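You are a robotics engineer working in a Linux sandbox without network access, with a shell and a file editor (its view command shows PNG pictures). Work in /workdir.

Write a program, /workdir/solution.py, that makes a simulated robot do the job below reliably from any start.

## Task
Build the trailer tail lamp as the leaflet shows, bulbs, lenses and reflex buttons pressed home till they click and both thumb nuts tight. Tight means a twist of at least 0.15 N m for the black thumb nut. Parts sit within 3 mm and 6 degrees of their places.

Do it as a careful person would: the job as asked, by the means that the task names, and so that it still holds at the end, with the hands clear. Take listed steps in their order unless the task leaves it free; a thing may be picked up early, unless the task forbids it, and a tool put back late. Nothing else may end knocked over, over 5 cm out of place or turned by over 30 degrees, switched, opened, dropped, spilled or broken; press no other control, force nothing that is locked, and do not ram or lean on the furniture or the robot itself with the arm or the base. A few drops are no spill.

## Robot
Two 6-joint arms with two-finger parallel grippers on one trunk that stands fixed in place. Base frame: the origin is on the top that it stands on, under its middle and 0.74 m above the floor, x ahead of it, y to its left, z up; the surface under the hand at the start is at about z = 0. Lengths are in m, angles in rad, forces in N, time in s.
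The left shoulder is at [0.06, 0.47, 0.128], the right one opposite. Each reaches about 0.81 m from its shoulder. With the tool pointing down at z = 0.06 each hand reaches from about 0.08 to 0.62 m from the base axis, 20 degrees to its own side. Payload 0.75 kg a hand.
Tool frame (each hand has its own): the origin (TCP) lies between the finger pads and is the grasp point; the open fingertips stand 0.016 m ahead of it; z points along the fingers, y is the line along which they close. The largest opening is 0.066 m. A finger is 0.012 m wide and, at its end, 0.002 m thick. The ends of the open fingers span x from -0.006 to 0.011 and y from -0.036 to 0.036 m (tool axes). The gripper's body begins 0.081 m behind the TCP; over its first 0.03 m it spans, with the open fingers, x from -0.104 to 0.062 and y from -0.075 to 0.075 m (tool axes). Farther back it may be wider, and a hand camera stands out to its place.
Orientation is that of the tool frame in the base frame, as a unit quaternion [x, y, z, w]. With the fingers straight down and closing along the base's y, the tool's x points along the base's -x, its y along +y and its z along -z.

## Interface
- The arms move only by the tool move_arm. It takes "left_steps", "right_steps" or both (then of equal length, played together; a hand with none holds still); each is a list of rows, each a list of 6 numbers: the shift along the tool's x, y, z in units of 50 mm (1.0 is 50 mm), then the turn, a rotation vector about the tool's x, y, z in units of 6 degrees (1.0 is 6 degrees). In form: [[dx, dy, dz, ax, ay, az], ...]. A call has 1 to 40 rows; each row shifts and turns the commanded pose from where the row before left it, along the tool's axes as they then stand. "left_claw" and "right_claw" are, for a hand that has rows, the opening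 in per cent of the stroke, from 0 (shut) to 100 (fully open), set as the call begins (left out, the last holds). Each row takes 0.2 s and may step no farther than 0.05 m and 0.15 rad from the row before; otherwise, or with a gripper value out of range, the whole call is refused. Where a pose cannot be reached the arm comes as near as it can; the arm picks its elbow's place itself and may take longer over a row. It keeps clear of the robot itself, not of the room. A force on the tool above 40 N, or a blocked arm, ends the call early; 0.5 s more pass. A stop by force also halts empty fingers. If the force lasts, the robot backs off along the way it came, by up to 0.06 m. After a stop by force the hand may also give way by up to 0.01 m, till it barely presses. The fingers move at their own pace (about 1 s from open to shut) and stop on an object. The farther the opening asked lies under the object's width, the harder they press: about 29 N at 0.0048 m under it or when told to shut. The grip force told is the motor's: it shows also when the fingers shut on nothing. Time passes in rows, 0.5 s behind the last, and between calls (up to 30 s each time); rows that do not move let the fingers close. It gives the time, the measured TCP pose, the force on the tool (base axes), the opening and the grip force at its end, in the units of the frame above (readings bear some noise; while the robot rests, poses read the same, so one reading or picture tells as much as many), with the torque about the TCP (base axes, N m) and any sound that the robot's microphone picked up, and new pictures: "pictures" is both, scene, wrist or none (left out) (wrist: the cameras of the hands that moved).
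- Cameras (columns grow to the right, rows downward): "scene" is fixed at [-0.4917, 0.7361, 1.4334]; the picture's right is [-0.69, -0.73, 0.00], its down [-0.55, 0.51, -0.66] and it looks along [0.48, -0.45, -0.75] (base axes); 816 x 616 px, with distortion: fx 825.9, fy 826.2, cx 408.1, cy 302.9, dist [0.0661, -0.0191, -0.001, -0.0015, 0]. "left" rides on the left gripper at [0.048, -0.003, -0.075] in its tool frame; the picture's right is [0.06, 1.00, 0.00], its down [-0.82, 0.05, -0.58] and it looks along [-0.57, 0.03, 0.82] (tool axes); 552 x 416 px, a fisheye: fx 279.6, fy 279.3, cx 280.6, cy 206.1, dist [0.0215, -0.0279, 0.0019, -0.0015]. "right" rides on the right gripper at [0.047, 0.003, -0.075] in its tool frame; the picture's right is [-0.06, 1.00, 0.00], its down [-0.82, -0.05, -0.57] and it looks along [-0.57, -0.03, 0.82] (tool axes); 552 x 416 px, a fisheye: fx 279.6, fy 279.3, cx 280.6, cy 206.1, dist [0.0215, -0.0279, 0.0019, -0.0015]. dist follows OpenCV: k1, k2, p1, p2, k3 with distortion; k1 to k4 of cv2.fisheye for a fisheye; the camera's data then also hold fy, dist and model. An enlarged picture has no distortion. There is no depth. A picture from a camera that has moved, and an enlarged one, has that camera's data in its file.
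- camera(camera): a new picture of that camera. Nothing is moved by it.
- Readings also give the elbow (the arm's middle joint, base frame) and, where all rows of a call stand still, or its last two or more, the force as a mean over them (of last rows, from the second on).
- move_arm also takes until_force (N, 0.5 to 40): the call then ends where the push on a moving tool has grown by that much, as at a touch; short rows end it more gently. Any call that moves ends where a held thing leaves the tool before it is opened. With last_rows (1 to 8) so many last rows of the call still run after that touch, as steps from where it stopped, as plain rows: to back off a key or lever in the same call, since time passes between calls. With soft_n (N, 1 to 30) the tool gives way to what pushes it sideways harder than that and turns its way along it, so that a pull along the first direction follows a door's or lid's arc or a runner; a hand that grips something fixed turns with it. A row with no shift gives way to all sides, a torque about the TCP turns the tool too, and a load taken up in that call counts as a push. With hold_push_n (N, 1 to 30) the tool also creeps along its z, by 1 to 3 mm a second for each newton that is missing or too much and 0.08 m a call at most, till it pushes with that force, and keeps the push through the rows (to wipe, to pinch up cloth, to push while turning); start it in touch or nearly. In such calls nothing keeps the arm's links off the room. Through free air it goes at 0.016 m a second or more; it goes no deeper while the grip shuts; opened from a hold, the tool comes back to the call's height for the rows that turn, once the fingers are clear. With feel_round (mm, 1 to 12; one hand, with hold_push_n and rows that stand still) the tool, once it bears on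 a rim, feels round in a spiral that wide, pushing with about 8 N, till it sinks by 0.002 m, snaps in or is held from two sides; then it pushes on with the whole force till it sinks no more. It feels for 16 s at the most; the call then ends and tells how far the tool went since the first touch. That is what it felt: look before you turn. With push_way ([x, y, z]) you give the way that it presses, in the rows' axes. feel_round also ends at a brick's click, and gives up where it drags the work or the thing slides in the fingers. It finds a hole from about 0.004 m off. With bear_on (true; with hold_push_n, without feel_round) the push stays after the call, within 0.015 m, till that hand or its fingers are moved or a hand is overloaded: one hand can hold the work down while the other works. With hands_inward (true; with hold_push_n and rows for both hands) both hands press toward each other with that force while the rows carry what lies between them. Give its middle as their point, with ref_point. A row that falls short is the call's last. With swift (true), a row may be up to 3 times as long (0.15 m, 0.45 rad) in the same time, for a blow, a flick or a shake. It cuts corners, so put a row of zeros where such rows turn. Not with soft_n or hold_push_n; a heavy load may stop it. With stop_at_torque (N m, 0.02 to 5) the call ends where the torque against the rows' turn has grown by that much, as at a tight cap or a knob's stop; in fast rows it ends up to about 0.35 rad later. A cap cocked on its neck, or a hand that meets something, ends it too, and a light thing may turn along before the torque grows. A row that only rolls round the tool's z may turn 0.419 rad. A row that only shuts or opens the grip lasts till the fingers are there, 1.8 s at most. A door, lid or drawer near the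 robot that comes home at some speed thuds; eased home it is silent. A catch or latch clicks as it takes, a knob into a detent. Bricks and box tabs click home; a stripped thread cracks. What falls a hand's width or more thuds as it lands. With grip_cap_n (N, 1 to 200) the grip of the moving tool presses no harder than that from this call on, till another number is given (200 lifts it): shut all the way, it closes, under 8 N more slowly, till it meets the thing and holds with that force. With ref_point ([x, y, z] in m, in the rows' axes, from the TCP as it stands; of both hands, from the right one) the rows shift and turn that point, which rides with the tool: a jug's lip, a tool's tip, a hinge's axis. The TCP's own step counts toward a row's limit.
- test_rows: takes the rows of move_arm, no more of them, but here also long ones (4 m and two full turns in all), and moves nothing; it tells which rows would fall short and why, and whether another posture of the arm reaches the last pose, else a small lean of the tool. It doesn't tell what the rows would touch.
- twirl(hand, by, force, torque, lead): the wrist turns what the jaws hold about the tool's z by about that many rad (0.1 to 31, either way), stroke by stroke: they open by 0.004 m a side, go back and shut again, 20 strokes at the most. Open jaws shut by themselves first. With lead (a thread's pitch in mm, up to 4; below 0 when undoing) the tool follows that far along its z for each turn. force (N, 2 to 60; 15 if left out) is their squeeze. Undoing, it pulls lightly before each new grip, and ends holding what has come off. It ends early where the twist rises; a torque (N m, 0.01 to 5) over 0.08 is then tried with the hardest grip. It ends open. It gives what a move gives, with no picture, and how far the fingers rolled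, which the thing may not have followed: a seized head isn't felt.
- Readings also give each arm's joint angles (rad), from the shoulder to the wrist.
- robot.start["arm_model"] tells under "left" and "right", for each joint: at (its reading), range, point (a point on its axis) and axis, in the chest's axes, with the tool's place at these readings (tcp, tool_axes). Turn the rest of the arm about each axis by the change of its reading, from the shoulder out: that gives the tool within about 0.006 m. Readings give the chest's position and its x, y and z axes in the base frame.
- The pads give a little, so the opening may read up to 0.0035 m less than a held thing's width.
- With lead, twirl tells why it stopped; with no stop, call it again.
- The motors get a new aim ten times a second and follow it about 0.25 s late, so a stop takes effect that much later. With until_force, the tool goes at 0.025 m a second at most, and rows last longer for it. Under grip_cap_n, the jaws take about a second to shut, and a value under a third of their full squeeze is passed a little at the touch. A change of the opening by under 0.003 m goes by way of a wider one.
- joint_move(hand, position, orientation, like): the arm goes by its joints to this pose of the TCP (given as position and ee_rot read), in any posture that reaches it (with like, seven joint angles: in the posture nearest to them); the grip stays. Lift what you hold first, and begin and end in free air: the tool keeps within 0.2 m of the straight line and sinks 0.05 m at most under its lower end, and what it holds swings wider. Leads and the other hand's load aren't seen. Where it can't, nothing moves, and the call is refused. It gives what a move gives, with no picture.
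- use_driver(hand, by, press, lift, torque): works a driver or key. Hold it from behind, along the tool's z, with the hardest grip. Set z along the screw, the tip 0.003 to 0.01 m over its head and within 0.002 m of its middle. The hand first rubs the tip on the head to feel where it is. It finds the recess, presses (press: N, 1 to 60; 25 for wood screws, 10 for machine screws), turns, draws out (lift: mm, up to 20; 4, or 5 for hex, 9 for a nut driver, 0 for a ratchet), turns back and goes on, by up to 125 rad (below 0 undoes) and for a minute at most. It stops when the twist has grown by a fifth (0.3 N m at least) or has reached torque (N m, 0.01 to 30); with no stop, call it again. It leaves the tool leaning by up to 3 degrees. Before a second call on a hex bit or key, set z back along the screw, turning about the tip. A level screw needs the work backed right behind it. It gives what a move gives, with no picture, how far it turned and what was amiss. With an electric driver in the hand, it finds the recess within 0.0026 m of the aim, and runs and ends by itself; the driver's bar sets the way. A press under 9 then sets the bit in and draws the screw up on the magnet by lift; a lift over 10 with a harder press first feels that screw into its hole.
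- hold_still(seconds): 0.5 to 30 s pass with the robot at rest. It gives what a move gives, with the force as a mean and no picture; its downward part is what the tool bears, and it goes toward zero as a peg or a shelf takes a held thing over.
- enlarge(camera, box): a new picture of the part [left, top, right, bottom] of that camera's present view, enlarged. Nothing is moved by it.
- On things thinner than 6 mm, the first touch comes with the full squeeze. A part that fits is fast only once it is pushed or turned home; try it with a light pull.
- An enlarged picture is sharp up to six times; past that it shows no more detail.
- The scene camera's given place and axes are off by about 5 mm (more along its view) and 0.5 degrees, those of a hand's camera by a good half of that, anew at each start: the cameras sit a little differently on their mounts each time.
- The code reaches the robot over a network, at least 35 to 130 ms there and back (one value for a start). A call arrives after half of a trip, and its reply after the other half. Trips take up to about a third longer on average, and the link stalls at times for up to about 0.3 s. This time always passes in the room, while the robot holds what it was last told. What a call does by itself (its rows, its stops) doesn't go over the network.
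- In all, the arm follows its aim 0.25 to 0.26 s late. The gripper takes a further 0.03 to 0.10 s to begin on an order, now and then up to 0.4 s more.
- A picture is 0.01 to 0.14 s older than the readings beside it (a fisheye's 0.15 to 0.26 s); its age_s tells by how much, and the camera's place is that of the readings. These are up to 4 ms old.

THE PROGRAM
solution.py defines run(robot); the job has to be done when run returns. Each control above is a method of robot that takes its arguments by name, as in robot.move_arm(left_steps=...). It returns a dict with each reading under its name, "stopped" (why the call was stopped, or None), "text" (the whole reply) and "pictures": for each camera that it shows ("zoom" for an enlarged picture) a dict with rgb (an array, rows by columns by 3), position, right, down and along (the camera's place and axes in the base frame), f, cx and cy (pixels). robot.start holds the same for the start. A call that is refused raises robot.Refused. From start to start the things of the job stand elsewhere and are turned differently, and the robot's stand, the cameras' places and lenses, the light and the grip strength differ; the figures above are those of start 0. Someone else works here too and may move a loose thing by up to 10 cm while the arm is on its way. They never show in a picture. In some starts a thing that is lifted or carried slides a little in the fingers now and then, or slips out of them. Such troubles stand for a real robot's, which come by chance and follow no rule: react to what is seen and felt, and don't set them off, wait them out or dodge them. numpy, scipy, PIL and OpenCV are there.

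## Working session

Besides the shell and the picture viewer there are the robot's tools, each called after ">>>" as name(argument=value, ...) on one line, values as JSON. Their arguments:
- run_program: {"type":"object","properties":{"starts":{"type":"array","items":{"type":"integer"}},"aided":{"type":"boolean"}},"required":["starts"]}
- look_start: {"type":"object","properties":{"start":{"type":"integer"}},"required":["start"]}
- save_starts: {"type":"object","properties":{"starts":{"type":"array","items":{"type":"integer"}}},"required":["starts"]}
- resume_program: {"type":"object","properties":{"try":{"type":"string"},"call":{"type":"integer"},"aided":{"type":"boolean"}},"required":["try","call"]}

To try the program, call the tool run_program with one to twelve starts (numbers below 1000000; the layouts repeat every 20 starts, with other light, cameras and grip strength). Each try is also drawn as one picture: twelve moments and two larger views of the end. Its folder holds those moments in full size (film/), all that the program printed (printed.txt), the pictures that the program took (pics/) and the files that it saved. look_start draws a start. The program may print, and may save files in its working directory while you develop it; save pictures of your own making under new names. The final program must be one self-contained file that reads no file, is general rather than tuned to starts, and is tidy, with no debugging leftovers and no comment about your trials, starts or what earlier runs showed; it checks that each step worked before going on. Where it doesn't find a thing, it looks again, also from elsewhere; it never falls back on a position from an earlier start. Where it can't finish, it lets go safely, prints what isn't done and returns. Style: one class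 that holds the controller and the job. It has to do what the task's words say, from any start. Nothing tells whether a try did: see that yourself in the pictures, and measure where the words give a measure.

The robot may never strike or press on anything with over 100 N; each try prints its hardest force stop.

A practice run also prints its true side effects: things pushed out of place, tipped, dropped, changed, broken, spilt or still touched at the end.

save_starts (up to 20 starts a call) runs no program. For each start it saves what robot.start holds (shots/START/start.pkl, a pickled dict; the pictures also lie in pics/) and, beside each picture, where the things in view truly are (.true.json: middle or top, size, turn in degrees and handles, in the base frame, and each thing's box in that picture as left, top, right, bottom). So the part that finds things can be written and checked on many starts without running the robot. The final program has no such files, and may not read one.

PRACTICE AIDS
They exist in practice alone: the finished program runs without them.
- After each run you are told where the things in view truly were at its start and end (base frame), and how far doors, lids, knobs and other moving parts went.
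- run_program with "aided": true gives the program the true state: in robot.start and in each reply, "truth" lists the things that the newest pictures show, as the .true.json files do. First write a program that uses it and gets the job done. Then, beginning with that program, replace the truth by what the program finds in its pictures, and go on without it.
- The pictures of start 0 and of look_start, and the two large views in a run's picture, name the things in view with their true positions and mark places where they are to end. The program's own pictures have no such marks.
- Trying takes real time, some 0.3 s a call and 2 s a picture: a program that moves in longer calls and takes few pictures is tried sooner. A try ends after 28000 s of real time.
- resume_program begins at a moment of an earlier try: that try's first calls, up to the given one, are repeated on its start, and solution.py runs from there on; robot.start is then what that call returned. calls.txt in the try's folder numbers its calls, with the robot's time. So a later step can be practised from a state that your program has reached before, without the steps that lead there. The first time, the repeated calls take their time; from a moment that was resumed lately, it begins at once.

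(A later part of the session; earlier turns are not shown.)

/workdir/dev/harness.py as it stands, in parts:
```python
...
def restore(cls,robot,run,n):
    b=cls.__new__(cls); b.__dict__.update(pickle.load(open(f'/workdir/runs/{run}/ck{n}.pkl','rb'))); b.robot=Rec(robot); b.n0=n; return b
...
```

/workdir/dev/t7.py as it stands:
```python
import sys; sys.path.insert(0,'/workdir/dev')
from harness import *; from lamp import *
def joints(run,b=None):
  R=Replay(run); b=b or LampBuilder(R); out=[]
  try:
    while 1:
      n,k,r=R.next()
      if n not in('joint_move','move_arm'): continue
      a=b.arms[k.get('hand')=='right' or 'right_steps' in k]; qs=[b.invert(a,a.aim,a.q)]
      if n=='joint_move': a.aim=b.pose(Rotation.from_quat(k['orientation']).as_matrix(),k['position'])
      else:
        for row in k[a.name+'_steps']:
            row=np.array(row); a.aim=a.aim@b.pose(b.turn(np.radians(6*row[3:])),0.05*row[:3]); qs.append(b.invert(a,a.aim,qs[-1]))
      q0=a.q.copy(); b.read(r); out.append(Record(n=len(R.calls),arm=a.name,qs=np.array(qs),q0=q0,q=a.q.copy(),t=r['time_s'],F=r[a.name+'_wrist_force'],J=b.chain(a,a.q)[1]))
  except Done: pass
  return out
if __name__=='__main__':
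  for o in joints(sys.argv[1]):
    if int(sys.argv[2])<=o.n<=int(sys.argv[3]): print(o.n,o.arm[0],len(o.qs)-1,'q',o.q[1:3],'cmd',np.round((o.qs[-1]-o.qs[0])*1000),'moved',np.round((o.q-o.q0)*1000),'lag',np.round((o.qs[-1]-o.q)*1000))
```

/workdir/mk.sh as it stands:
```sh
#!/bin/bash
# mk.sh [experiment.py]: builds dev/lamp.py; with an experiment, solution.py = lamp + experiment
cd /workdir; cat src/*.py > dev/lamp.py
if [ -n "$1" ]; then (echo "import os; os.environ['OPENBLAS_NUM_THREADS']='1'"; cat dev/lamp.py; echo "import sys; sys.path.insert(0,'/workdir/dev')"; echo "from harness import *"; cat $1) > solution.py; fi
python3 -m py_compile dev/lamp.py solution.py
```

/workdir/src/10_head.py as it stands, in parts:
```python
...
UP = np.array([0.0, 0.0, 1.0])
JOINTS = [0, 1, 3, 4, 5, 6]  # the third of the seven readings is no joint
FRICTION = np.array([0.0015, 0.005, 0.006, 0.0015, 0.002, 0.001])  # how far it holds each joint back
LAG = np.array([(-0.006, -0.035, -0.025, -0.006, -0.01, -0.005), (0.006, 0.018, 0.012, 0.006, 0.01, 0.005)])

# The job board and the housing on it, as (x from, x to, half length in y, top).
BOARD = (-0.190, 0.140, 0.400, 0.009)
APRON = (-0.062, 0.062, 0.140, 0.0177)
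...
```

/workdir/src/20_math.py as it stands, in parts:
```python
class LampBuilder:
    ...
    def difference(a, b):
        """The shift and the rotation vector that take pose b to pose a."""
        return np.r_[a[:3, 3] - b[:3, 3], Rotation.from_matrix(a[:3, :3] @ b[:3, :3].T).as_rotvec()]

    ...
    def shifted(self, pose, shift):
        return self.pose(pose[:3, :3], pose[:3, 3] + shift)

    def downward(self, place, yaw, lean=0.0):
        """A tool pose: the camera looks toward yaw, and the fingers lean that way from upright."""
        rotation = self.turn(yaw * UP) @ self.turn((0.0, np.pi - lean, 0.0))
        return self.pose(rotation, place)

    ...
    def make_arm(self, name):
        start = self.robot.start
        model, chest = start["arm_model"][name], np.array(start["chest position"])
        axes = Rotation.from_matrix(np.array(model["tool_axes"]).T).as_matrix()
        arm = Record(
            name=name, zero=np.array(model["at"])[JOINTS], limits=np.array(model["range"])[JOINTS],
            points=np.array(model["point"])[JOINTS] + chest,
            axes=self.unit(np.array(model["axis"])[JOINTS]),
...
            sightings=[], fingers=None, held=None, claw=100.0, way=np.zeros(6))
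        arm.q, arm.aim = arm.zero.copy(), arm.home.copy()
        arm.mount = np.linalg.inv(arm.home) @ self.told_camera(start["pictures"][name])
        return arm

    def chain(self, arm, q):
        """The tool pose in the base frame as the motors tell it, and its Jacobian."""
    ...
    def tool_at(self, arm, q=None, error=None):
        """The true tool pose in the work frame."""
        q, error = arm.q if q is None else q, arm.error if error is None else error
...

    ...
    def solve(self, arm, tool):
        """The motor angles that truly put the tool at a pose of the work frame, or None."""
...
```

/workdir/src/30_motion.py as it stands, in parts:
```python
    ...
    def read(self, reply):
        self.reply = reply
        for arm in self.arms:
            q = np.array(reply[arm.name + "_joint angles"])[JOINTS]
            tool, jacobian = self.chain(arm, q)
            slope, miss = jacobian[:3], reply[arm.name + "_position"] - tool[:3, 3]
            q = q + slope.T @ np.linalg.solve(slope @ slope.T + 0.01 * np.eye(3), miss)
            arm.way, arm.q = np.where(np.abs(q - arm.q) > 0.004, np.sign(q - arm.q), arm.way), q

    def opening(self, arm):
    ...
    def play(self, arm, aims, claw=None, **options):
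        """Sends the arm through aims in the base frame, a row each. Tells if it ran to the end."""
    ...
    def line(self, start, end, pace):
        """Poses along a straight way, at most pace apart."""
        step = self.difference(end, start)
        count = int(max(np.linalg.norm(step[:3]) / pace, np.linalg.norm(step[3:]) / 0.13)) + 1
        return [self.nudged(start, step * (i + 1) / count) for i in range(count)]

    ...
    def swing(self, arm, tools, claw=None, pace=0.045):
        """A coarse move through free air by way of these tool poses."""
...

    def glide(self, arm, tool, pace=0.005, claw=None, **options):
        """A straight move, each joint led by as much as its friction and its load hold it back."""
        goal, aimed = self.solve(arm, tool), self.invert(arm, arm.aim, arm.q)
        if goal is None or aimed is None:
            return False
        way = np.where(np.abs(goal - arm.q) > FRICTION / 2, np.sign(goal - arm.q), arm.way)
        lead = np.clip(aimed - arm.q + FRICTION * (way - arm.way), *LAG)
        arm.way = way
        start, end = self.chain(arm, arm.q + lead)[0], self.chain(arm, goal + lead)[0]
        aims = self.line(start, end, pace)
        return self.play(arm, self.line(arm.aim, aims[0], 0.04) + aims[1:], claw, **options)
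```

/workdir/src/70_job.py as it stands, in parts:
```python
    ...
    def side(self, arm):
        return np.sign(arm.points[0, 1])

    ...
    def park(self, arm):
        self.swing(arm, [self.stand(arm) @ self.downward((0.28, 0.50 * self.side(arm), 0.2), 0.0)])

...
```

View /workdir/pics/m.png

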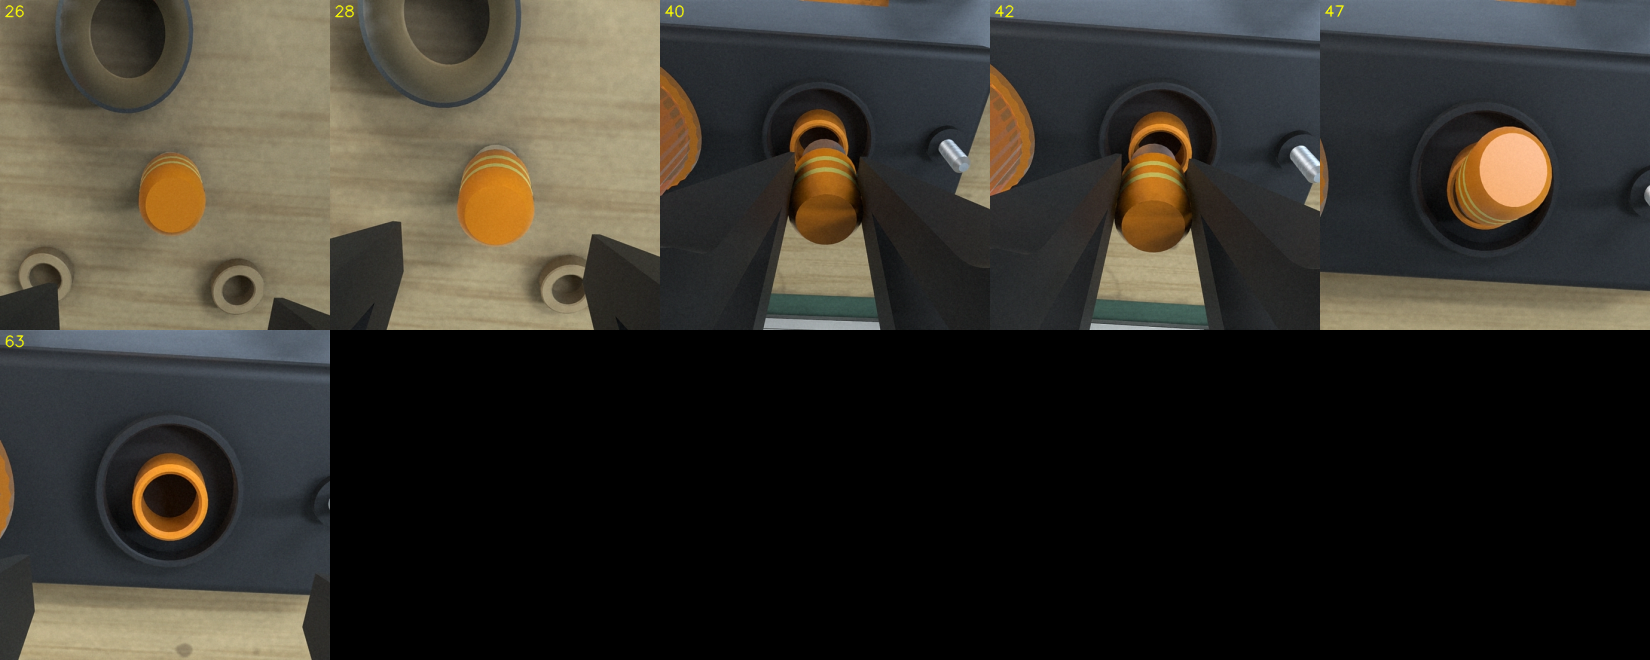

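```bash
cd /workdir; cat > dev/t8.py <<'E'
from t7 import *
for run,arm in [(r,a) for r in sys.argv[1:] for a in('left','right')]:
    O=[o for o in joints(run) if o.arm==arm and len(o.qs)>1]
    lag=np.array([o.qs[-1]-o.q for o in O])*1000; mv=np.array([o.q-o.q0 for o in O])*1000; reach=np.array([-o.J[2,1] for o in O])
    print(run,arm)
    for s in (1,-1):
        t=''
        for j in range(6):
            m=s*mv[:,j]>2.5; t+='%6.1f+-%4.1f(%2d)'%(lag[m,j].mean(),lag[m,j].std(),m.sum())
        m=s*mv[:,1]>2.5; p=np.polyfit(reach[m],lag[m,1],1)
        print(t,'shoulder at reach .3,.55',np.polyval(p,[0.3,0.55]),'%.1f'%(lag[m,1]-np.polyval(p,reach[m])).std())
    m=mv[:,2]>5; print('  corr elbow/wrist %.2f'%np.corrcoef(lag[m,2],lag[m,4])[0,1],np.polyfit(lag[m,2],lag[m,4],1), 'sh/el %.2f'%np.corrcoef(lag[m&(mv[:,1]>2.5),2],lag[m&(mv[:,1]>2.5),1])[0,1])
E
python3 dev/t8.py runs/015_start2 runs/015_start5
```

```text
runs/015_start2 left
   2.5+- 2.3(18)  -4.0+- 3.6(26)   2.1+- 6.1(70)  -0.0+- 1.8(15)   3.6+- 3.9(17)   0.9+- 3.5(24) shoulder at reach .3,.55 [-0.93 -5.4 ] 3.5
  -3.2+- 3.8(20) -40.6+-10.2(20) -12.9+- 7.2(16)  -1.0+- 1.8(17)  -5.1+- 5.8(68)  -4.7+- 4.6(24) shoulder at reach .3,.55 [-27.72 -53.33] 3.9
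  corr elbow/wrist -0.86 [-0.88 -2.61] sh/el -0.70
runs/015_start2 right
   3.0+- 3.1(20)  -3.7+- 4.5(32)   2.2+- 5.3(73)   1.2+- 2.6(14)   3.0+- 6.6(16)   1.1+- 3.8(22) shoulder at reach .3,.55 [-2.46 -4.55] 4.5
  -2.2+- 3.4(22) -35.0+- 8.3(22) -15.6+-10.7(13)  -0.4+- 2.0(18)  -5.5+- 5.3(68)  -3.3+- 3.5(33) shoulder at reach .3,.55 [-27.24 -49.65] 2.1
  corr elbow/wrist -0.84 [-0.98 -2.48] sh/el -0.86
runs/015_start5 left
   2.7+- 1.4(19)  -5.2+- 3.8(31)   3.9+- 4.6(74)   0.9+- 1.6( 9)   3.3+- 3.1(17)   3.3+- 3.1(21) shoulder at reach .3,.55 [-0.5  -8.45] 3.2
  -2.3+- 2.2(18) -35.6+- 9.1(21) -16.0+- 6.2(12)   0.3+- 1.5(12)  -6.5+- 4.2(69)  -1.9+- 3.1(26) shoulder at reach .3,.55 [-27.23 -50.05] 4.1
  corr elbow/wrist -0.82 [-0.94 -1.82] sh/el -0.68
runs/015_start5 right
   3.7+- 1.6(21)  -4.8+-10.7(31)   0.8+- 4.1(71)  -1.0+- 1.8(16)   4.8+- 4.7(17)   3.6+- 2.9(27) shoulder at reach .3,.55 [ 10.59 -11.92] 9.1
  -1.1+- 2.1(23) -40.9+- 9.3(29) -15.6+- 6.0(13)  -1.9+- 1.7(14)  -4.8+- 4.4(70)  -1.6+- 3.3(29) shoulder at reach .3,.55 [-29.94 -50.47] 3.3
  corr elbow/wrist -0.76 [-0.84 -3.41] sh/el 0.20
```

```bash
cd /workdir; python3 - <<'E'
s=open('src/30_motion.py').read()
s=s.replace("""            q = q + slope.T @ np.linalg.solve(slope @ slope.T + 0.01 * np.eye(3), miss)
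            arm.way, arm.q = np.where(np.abs(q - arm.q) > 0.004, np.sign(q - arm.q), arm.way), q
""","""            arm.q = q + slope.T @ np.linalg.solve(slope @ slope.T + 0.01 * np.eye(3), miss)
""")
s=s[:s.index("    def glide(")]+'''    def glide(self, arm, tool, pace=0.005, claw=None, **options):
        """A straight move, each joint led by as much as its friction and its load hold it back."""
        goal = self.solve(arm, tool)
        if goal is None:
            return False
        way = np.clip((goal - arm.q) / (0.0006, 0.003, 0.002, 0.004, 0.002, 0.004), -1.0, 1.0)
        lead = SAG + FRICTION * way
        lead[1] *= -self.chain(arm, goal)[1][2, 1]
        aims = self.line(self.chain(arm, arm.q + lead)[0], self.chain(arm, goal + lead)[0], pace)
        return self.play(arm, self.line(arm.aim, aims[0], 0.04) + aims[1:], claw, **options)
'''
open('src/30_motion.py','w').write(s)
s=open('src/20_math.py').read()
s=s.replace("claw=100.0, way=np.zeros(6))","claw=100.0)")
open('src/20_math.py','w').write(s)
s=open('src/10_head.py').read()
s=s[:s.index("FRICTION")]+"""# How far each joint trails its aim, in rad; the shoulder's figures are for each metre of reach.
SAG = np.array([0.0002, -0.051, -0.006, 0.0, -0.001, 0.0])
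FRICTION = np.array([0.0028, 0.041, 0.008, 0.001, 0.0045, 0.002])
"""+s[s.index("\n# The job board"):]
open('src/10_head.py','w').write(s)
E
cat > exp/e2.py <<'E'
def run(robot):
    b=restore(LampBuilder,robot,'015_start2',55)
    for gain in (0,0.6):
      rng=np.random.default_rng(0); log=[]
      for arm in b.arms:
        s=b.side(arm)
        for i in range(8):
            while 1:
                p=np.array([rng.uniform(-0.1,0.05),s*rng.uniform(-0.07,0.12),0.11]); T=b.downward(p,rng.uniform(-1.5,0.5)*s)
                if b.solve(arm,b.shifted(T,0.05*UP)) is not None: break
            b.swing(arm,[b.shifted(T,0.05*UP)]); o=[]; bias=np.zeros(3)
            for z in (0.028,0.018,0.011,0.005,-0.005):
                G=b.shifted(T,z*UP); b.glide(arm,b.shifted(G,bias)); e=b.difference(b.tool_at(arm),G)[:3]; o.append(e*1000); bias-=gain*e*(1,1,0.5)
            log.append(o)
        b.park(arm)
      log=np.array(log); lat=np.hypot(log[...,0],log[...,1])
      print('lat rms',np.sqrt((lat**2).mean(0)),'max',lat.max(0),'z',log[...,2].mean(0),log[...,2].std(0))
E
./mk.sh exp/e2.py
```

```text
(no output)
```

>>> resume_program(try="015_start2", call=55)

```text
start 2: the program ran to its end; ended at 324 s after 196 calls; force stops 0; side effects: none; picture: runs/016_start2/film.png
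truly, at the start (base frame, m): silver reflector bowl middle [0.222, 0.148, 0.019], turned 153.0 degrees; silver reflector bowl middle [0.381, 0.356, 0.019], turned 176.0 degrees; silver reflector bowl middle [0.454, -0.097, 0.019], turned 79.0 degrees; lamp bezel middle [0.225, -0.035, 0.023], turned -90.0 degrees; orange bulb middle [0.516, 0.359, 0.009], turned 90.0 degrees; amber lens middle [0.351, -0.406, 0.031], turned -90.0 degrees; red bulb middle [0.323, 0.178, 0.028], turned 121.0 degrees; red lens middle [0.358, -0.274, 0.031], turned 91.0 degrees; white bulb middle [0.552, 0.226, 0.019], turned -171.0 degrees; frosted white lens middle [0.459, 0.001, 0.031], turned 2.0 degrees; black thumb nut middle [0.242, -0.216, 0.017], turned -34.0 degrees; red reflex button middle [0.416, 0.176, 0.019], turned 5.0 degrees; black thumb nut middle [0.417, -0.207, 0.017], turned -98.0 degrees; red reflex button middle [0.331, 0.277, 0.019], turned -160.0 degrees; tail lamp housing middle [0.35, -0.035, 0.032], turned -90.0 degrees; tail lamp job board middle [0.325, -0.035, 0.011], turned -90.0 degrees
truly, at the end (base frame, m): silver reflector bowl middle [0.222, 0.148, 0.019], turned 153.0 degrees; silver reflector bowl middle [0.381, 0.356, 0.019], turned 176.0 degrees; silver reflector bowl middle [0.454, -0.097, 0.019], turned 79.0 degrees; lamp bezel middle [0.225, -0.035, 0.023], turned -90.0 degrees; orange bulb middle [0.516, 0.359, 0.009], turned 90.0 degrees; amber lens middle [0.351, -0.406, 0.031], turned -90.0 degrees; red bulb middle [0.323, 0.178, 0.028], turned 121.0 degrees; red lens middle [0.358, -0.274, 0.031], turned 91.0 degrees; white bulb middle [0.552, 0.226, 0.019], turned -171.0 degrees; frosted white lens middle [0.459, 0.001, 0.031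], turned 2.0 degrees; black thumb nut middle [0.242, -0.216, 0.017], turned -34.0 degrees; red reflex button middle [0.416, 0.176, 0.019], turned 5.0 degrees; black thumb nut middle [0.417, -0.207, 0.017], turned -98.0 degrees; red reflex button middle [0.331, 0.277, 0.019], turned -160.0 degrees
lat rms [0.96 0.84 1.09 0.98 0.82] max [1.84 1.54 2.59 2.32 1.38] z [ 0.11  0.41  0.46  0.43 -0.05] [1.15 1.53 1.83 1.75 0.89]
lat rms [1.08 1.15 0.92 1.11 1.05] max [1.8  2.21 1.49 2.16 1.75] z [-0.22  0.04 -0.04  0.55 -0.34] [0.7  1.24 1.61 1.26 1.05]
```

```bash
cd /workdir && ls && ls src dev exp runs && wc -l src/*.py && cat mk.sh && cat src/10_head.py src/20_math.py
```

```text
__pycache__
dev
exp
lib0.py
mk.sh
pics
runs
shots
solution.py
src
start0
dev:
G.pkl
__pycache__
a1.py
a2.py
a3.py
a4.py
a5.py
a6.py
a7.py
a8.py
a9.py
cal.pkl
edge.py
harness.py
lamp.py
lib.py
mont.py
rev.py
t1.py
t2.py
t3.py
t4.py
t5.py
t6.py
t7.py
t8.py
z.py

exp:
common.py
e1.py
e2.py
e3.py
e4.py
e5.py
e6.py

runs:
002_start0
003_start0
004_start2
005_start2
005_start5
006_start15
007_start15
008_start0
008_start1
008_start5
008_start7
009_start1
009_start14
009_start2
009_start9
010_start5
011_start5
012_start5
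013_start5
014_start5
015_start2
015_start5
016_start2

src:
10_head.py
20_math.py
30_motion.py
40_eyes.py
70_job.py
90_tail.py
   30 src/10_head.py
  172 src/20_math.py
   89 src/30_motion.py
  268 src/40_eyes.py
   65 src/70_job.py
    4 src/90_tail.py
  628 total
#!/bin/bash
# mk.sh [experiment.py]: builds dev/lamp.py; with an experiment, solution.py = lamp + experiment
cd /workdir; cat src/*.py > dev/lamp.py
if [ -n "$1" ]; then (echo "import os; os.environ['OPENBLAS_NUM_THREADS']='1'"; cat dev/lamp.py; echo "import sys; sys.path.insert(0,'/workdir/dev')"; echo "from harness import *"; cat $1) > solution.py; fi
python3 -m py_compile dev/lamp.py solution.py
"""Builds the trailer tail lamp.

Everything is measured with the two hand cameras. The work frame has its origin on the table under
the middle of the lamp housing, x from the labels toward the sockets and z up. A pose is a 4 x 4
matrix; a round part's pose has its origin in the middle of its foot and z along its axis.
"""
import itertools
from types import SimpleNamespace as Record

import cv2
import numpy as np
from scipy.spatial.transform import Rotation

UP = np.array([0.0, 0.0, 1.0])
JOINTS = [0, 1, 3, 4, 5, 6]  # the third of the seven readings is no joint
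# How far each joint trails its aim, in rad; the shoulder's figures are for each metre of reach.
SAG = np.array([0.0002, -0.051, -0.006, 0.0, -0.001, 0.0])
FRICTION = np.array([0.0028, 0.041, 0.008, 0.001, 0.0045, 0.002])

# The job board and the housing on it, as (x from, x to, half length in y, top).
BOARD = (-0.190, 0.140, 0.400, 0.009)
APRON = (-0.062, 0.062, 0.140, 0.0177)
BLOCK = (-0.008, 0.056, 0.135, 0.033)
SOCKETS = {"orange": (0.024, 0.072), "red": (0.024, 0.0), "white": (0.024, -0.072)}
STUDS = [(0.024, 0.120), (0.024, -0.120)]
SEATS = [(-0.040, 0.116), (-0.040, -0.116)]

COLOURS = {"grey": (125, 135, 150), "black": (45, 45, 50), "wood": (185, 160, 120),
           "mat": (75, 110, 90), "red": (190, 40, 45), "orange": (215, 125, 35),
           "white": (215, 215, 215), "hole": (15, 15, 15)}


class LampBuilder:
    """The controller of the two arms, their eyes, and the job."""

    def __init__(self, robot):
        self.robot = robot
        self.reply = robot.start
        self.arms = [self.make_arm(name) for name in ("left", "right")]
        self.base = np.eye(4)  # the robot's base in the work frame
        self.things = []
        self.views = []
        self.leaflet = None

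    # ------------------------------------------------------------------ geometry

    @staticmethod
    def pose(rotation=np.eye(3), place=(0.0, 0.0, 0.0)):
        result = np.eye(4)
        result[:3, :3], result[:3, 3] = rotation, place
        return result

    @staticmethod
    def turn(vector):
        return cv2.Rodrigues(np.asarray(vector, float))[0]

    @staticmethod
    def unit(vectors):
        vectors = np.asarray(vectors, float)
        return vectors / (np.linalg.norm(vectors, axis=-1, keepdims=True) + 1e-12)

    @staticmethod
    def apply(pose, points):
        return np.asarray(points) @ pose[:3, :3].T + pose[:3, 3]

    @staticmethod
    def difference(a, b):
        """The shift and the rotation vector that take pose b to pose a."""
        return np.r_[a[:3, 3] - b[:3, 3], Rotation.from_matrix(a[:3, :3] @ b[:3, :3].T).as_rotvec()]

    def nudged(self, pose, step):
        return self.pose(self.turn(step[3:]) @ pose[:3, :3], pose[:3, 3] + step[:3])

    def shifted(self, pose, shift):
        return self.pose(pose[:3, :3], pose[:3, 3] + shift)

    def downward(self, place, yaw, lean=0.0):
        """A tool pose: the camera looks toward yaw, and the fingers lean that way from upright."""
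        rotation = self.turn(yaw * UP) @ self.turn((0.0, np.pi - lean, 0.0))
        return self.pose(rotation, place)

    # ------------------------------------------------------------------ kinematics

    def make_arm(self, name):
        start = self.robot.start
        model, chest = start["arm_model"][name], np.array(start["chest position"])
        axes = Rotation.from_matrix(np.array(model["tool_axes"]).T).as_matrix()
        arm = Record(
            name=name, zero=np.array(model["at"])[JOINTS], limits=np.array(model["range"])[JOINTS],
            points=np.array(model["point"])[JOINTS] + chest,
            axes=self.unit(np.array(model["axis"])[JOINTS]),
            home=self.pose(axes, model["tcp"] + chest), base=np.eye(4), error=np.zeros(22), spread=None,
            sightings=[], fingers=None, held=None, claw=100.0)
        arm.q, arm.aim = arm.zero.copy(), arm.home.copy()
        arm.mount = np.linalg.inv(arm.home) @ self.told_camera(start["pictures"][name])
        return arm

    def chain(self, arm, q):
        """The tool pose in the base frame as the motors tell it, and its Jacobian."""
        link, points, axes = np.eye(4), np.zeros((6, 3)), np.zeros((6, 3))
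        for i in range(6):
            points[i], axes[i] = self.apply(link, arm.points[i]), link[:3, :3] @ arm.axes[i]
            rotation = self.turn(arm.axes[i] * (q[i] - arm.zero[i]))
            link = link @ self.pose(rotation, arm.points[i] - rotation @ arm.points[i])
        tool = link @ arm.home
        return tool, np.vstack([np.cross(axes, tool[:3, 3] - points).T, axes.T])

    def bend(self, arm, q, error):
        """How far the links stand from their motors: offsets, and sag under the hand's weight."""
        tool, jacobian = self.chain(arm, q)
        lever = jacobian[2] - 0.12 * (jacobian[3] * tool[1, 2] - jacobian[4] * tool[0, 2])
        return error[:6] + np.r_[0.0, error[6:10], 0.0] * lever

    def stand(self, arm, error=None):
        """The pose of the robot's base in the work frame, as this arm has found it."""
        error = arm.error if error is None else error
        return arm.base @ self.pose(self.turn(error[13:16]), error[10:13])

    def tool_at(self, arm, q=None, error=None):
        """The true tool pose in the work frame."""
        q, error = arm.q if q is None else q, arm.error if error is None else error
        return self.stand(arm, error) @ self.chain(arm, q + self.bend(arm, q, error))[0]

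    def mount_of(self, arm, error=None):
        """The true pose of the hand's camera in the tool frame."""
        return self.nudged(arm.mount, (arm.error if error is None else error)[16:])

    def invert(self, arm, tool, q):
        """Joint angles near q for a tool pose in the base frame, or None."""
        for _ in range(25):
            now, jacobian = self.chain(arm, q)
            miss = self.difference(tool, now)
            if np.abs(miss).max() < 2e-6:
                return q
            step = np.linalg.solve(jacobian.T @ jacobian + 1e-7 * np.eye(6), jacobian.T @ miss)
            q = q + step * min(1.0, 0.5 / np.abs(step).max())
        return None

    def solve(self, arm, tool):
        """The motor angles that truly put the tool at a pose of the work frame, or None."""
        if self.stretch(arm, tool) > 0.597:
            return None
        tool = np.linalg.inv(self.stand(arm)) @ tool
        heading, roll = self.bearing(arm, tool)
        first_heading, first_roll = self.bearing(arm, arm.home)
        q = arm.zero.copy()
        q[0] += (heading - first_heading) * np.sign(arm.axes[0, 2])
        q[5] += (roll - first_roll) * np.sign(arm.axes[5, 2])
        q = self.invert(arm, tool, q)
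        if q is None:
            return None
        q = q - self.bend(arm, q, arm.error)
        inside = (q > arm.limits[:, 0] + 0.06).all() and (q < arm.limits[:, 1] - 0.06).all()
        return q if inside else None

    def bearing(self, arm, tool):
        """For a tool pose in the base frame: the arm's heading, and the tool's yaw from it."""
        way = tool[:3, 3] - 0.2 * tool[:3, 2] - arm.points[1]
        heading = np.arctan2(way[1], way[0])
        across = tool[:3, 1] - tool[2, 1] * (tool[:3, 2] - UP) / (tool[2, 2] - 1.0)
        return heading, (np.arctan2(-across[0], across[1]) - heading + np.pi) % (2 * np.pi) - np.pi

    def shoulder(self, arm):
        return self.apply(self.stand(arm), arm.points[1])

    def stretch(self, arm, tools):
        """The distance from shoulder to wrist; the arm is straight at 0.606 m."""
        return np.linalg.norm(tools[..., :3, 3] - 0.2 * tools[..., :3, 2] - self.shoulder(arm), axis=-1)

    def calibrate(self, arm):
        """Fits joint offsets, sag, stand and camera mount to all that the camera has measured."""
        usual = np.r_[0.0 * np.ones(6), 0.003, 0.012, 0.0, 0.005, np.zeros(12)]
        scatter = np.r_[[0.01] * 3, [0.04] * 3, 0.005, 0.008, 0.02, 0.02,
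                        0.03, 0.03, 0.003, 0.006, 0.006, 0.1, [0.004] * 3, [0.006] * 3]

        def misses(error, sighting):
            camera = self.mount_of(arm, error)
            if sighting.q is not None:
                camera = self.tool_at(arm, sighting.q, error) @ camera
            return sighting.root @ self.difference(camera, sighting.camera)

        for again in (False, True, True):
            normal, pull = np.diag(scatter ** -2), (usual - arm.error) / scatter ** 2
            for sighting in arm.sightings:
                miss = misses(arm.error, sighting)
                if sighting.slope is None or np.abs(arm.error - sighting.taken_at).max() > 0.01:
                    sighting.taken_at = arm.error
                    sighting.slope = np.array([misses(arm.error + 1e-6 * e, sighting) - miss
                                               for e in np.eye(22)]).T / 1e-6
                weight = 1.0 / (1.0 + again * miss @ miss / 12.0)
                normal += weight * sighting.slope.T @ sighting.slope
                pull -= weight * sighting.slope.T @ miss
            arm.spread = np.linalg.inv(normal)
            arm.error = arm.error + arm.spread @ pull

    def doubt(self, arm, q):
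        """The covariance of the camera's pose that the calibration leaves at these angles."""
        def camera(error):
            return self.tool_at(arm, q, error) @ self.mount_of(arm, error)
        middle = camera(arm.error)
        slope = np.array([self.difference(camera(arm.error + 1e-6 * e), middle) for e in np.eye(22)]) / 1e-6
        return slope.T @ arm.spread @ slope + np.diag([0.0005 ** 2] * 3 + [0.0015 ** 2] * 3)
```

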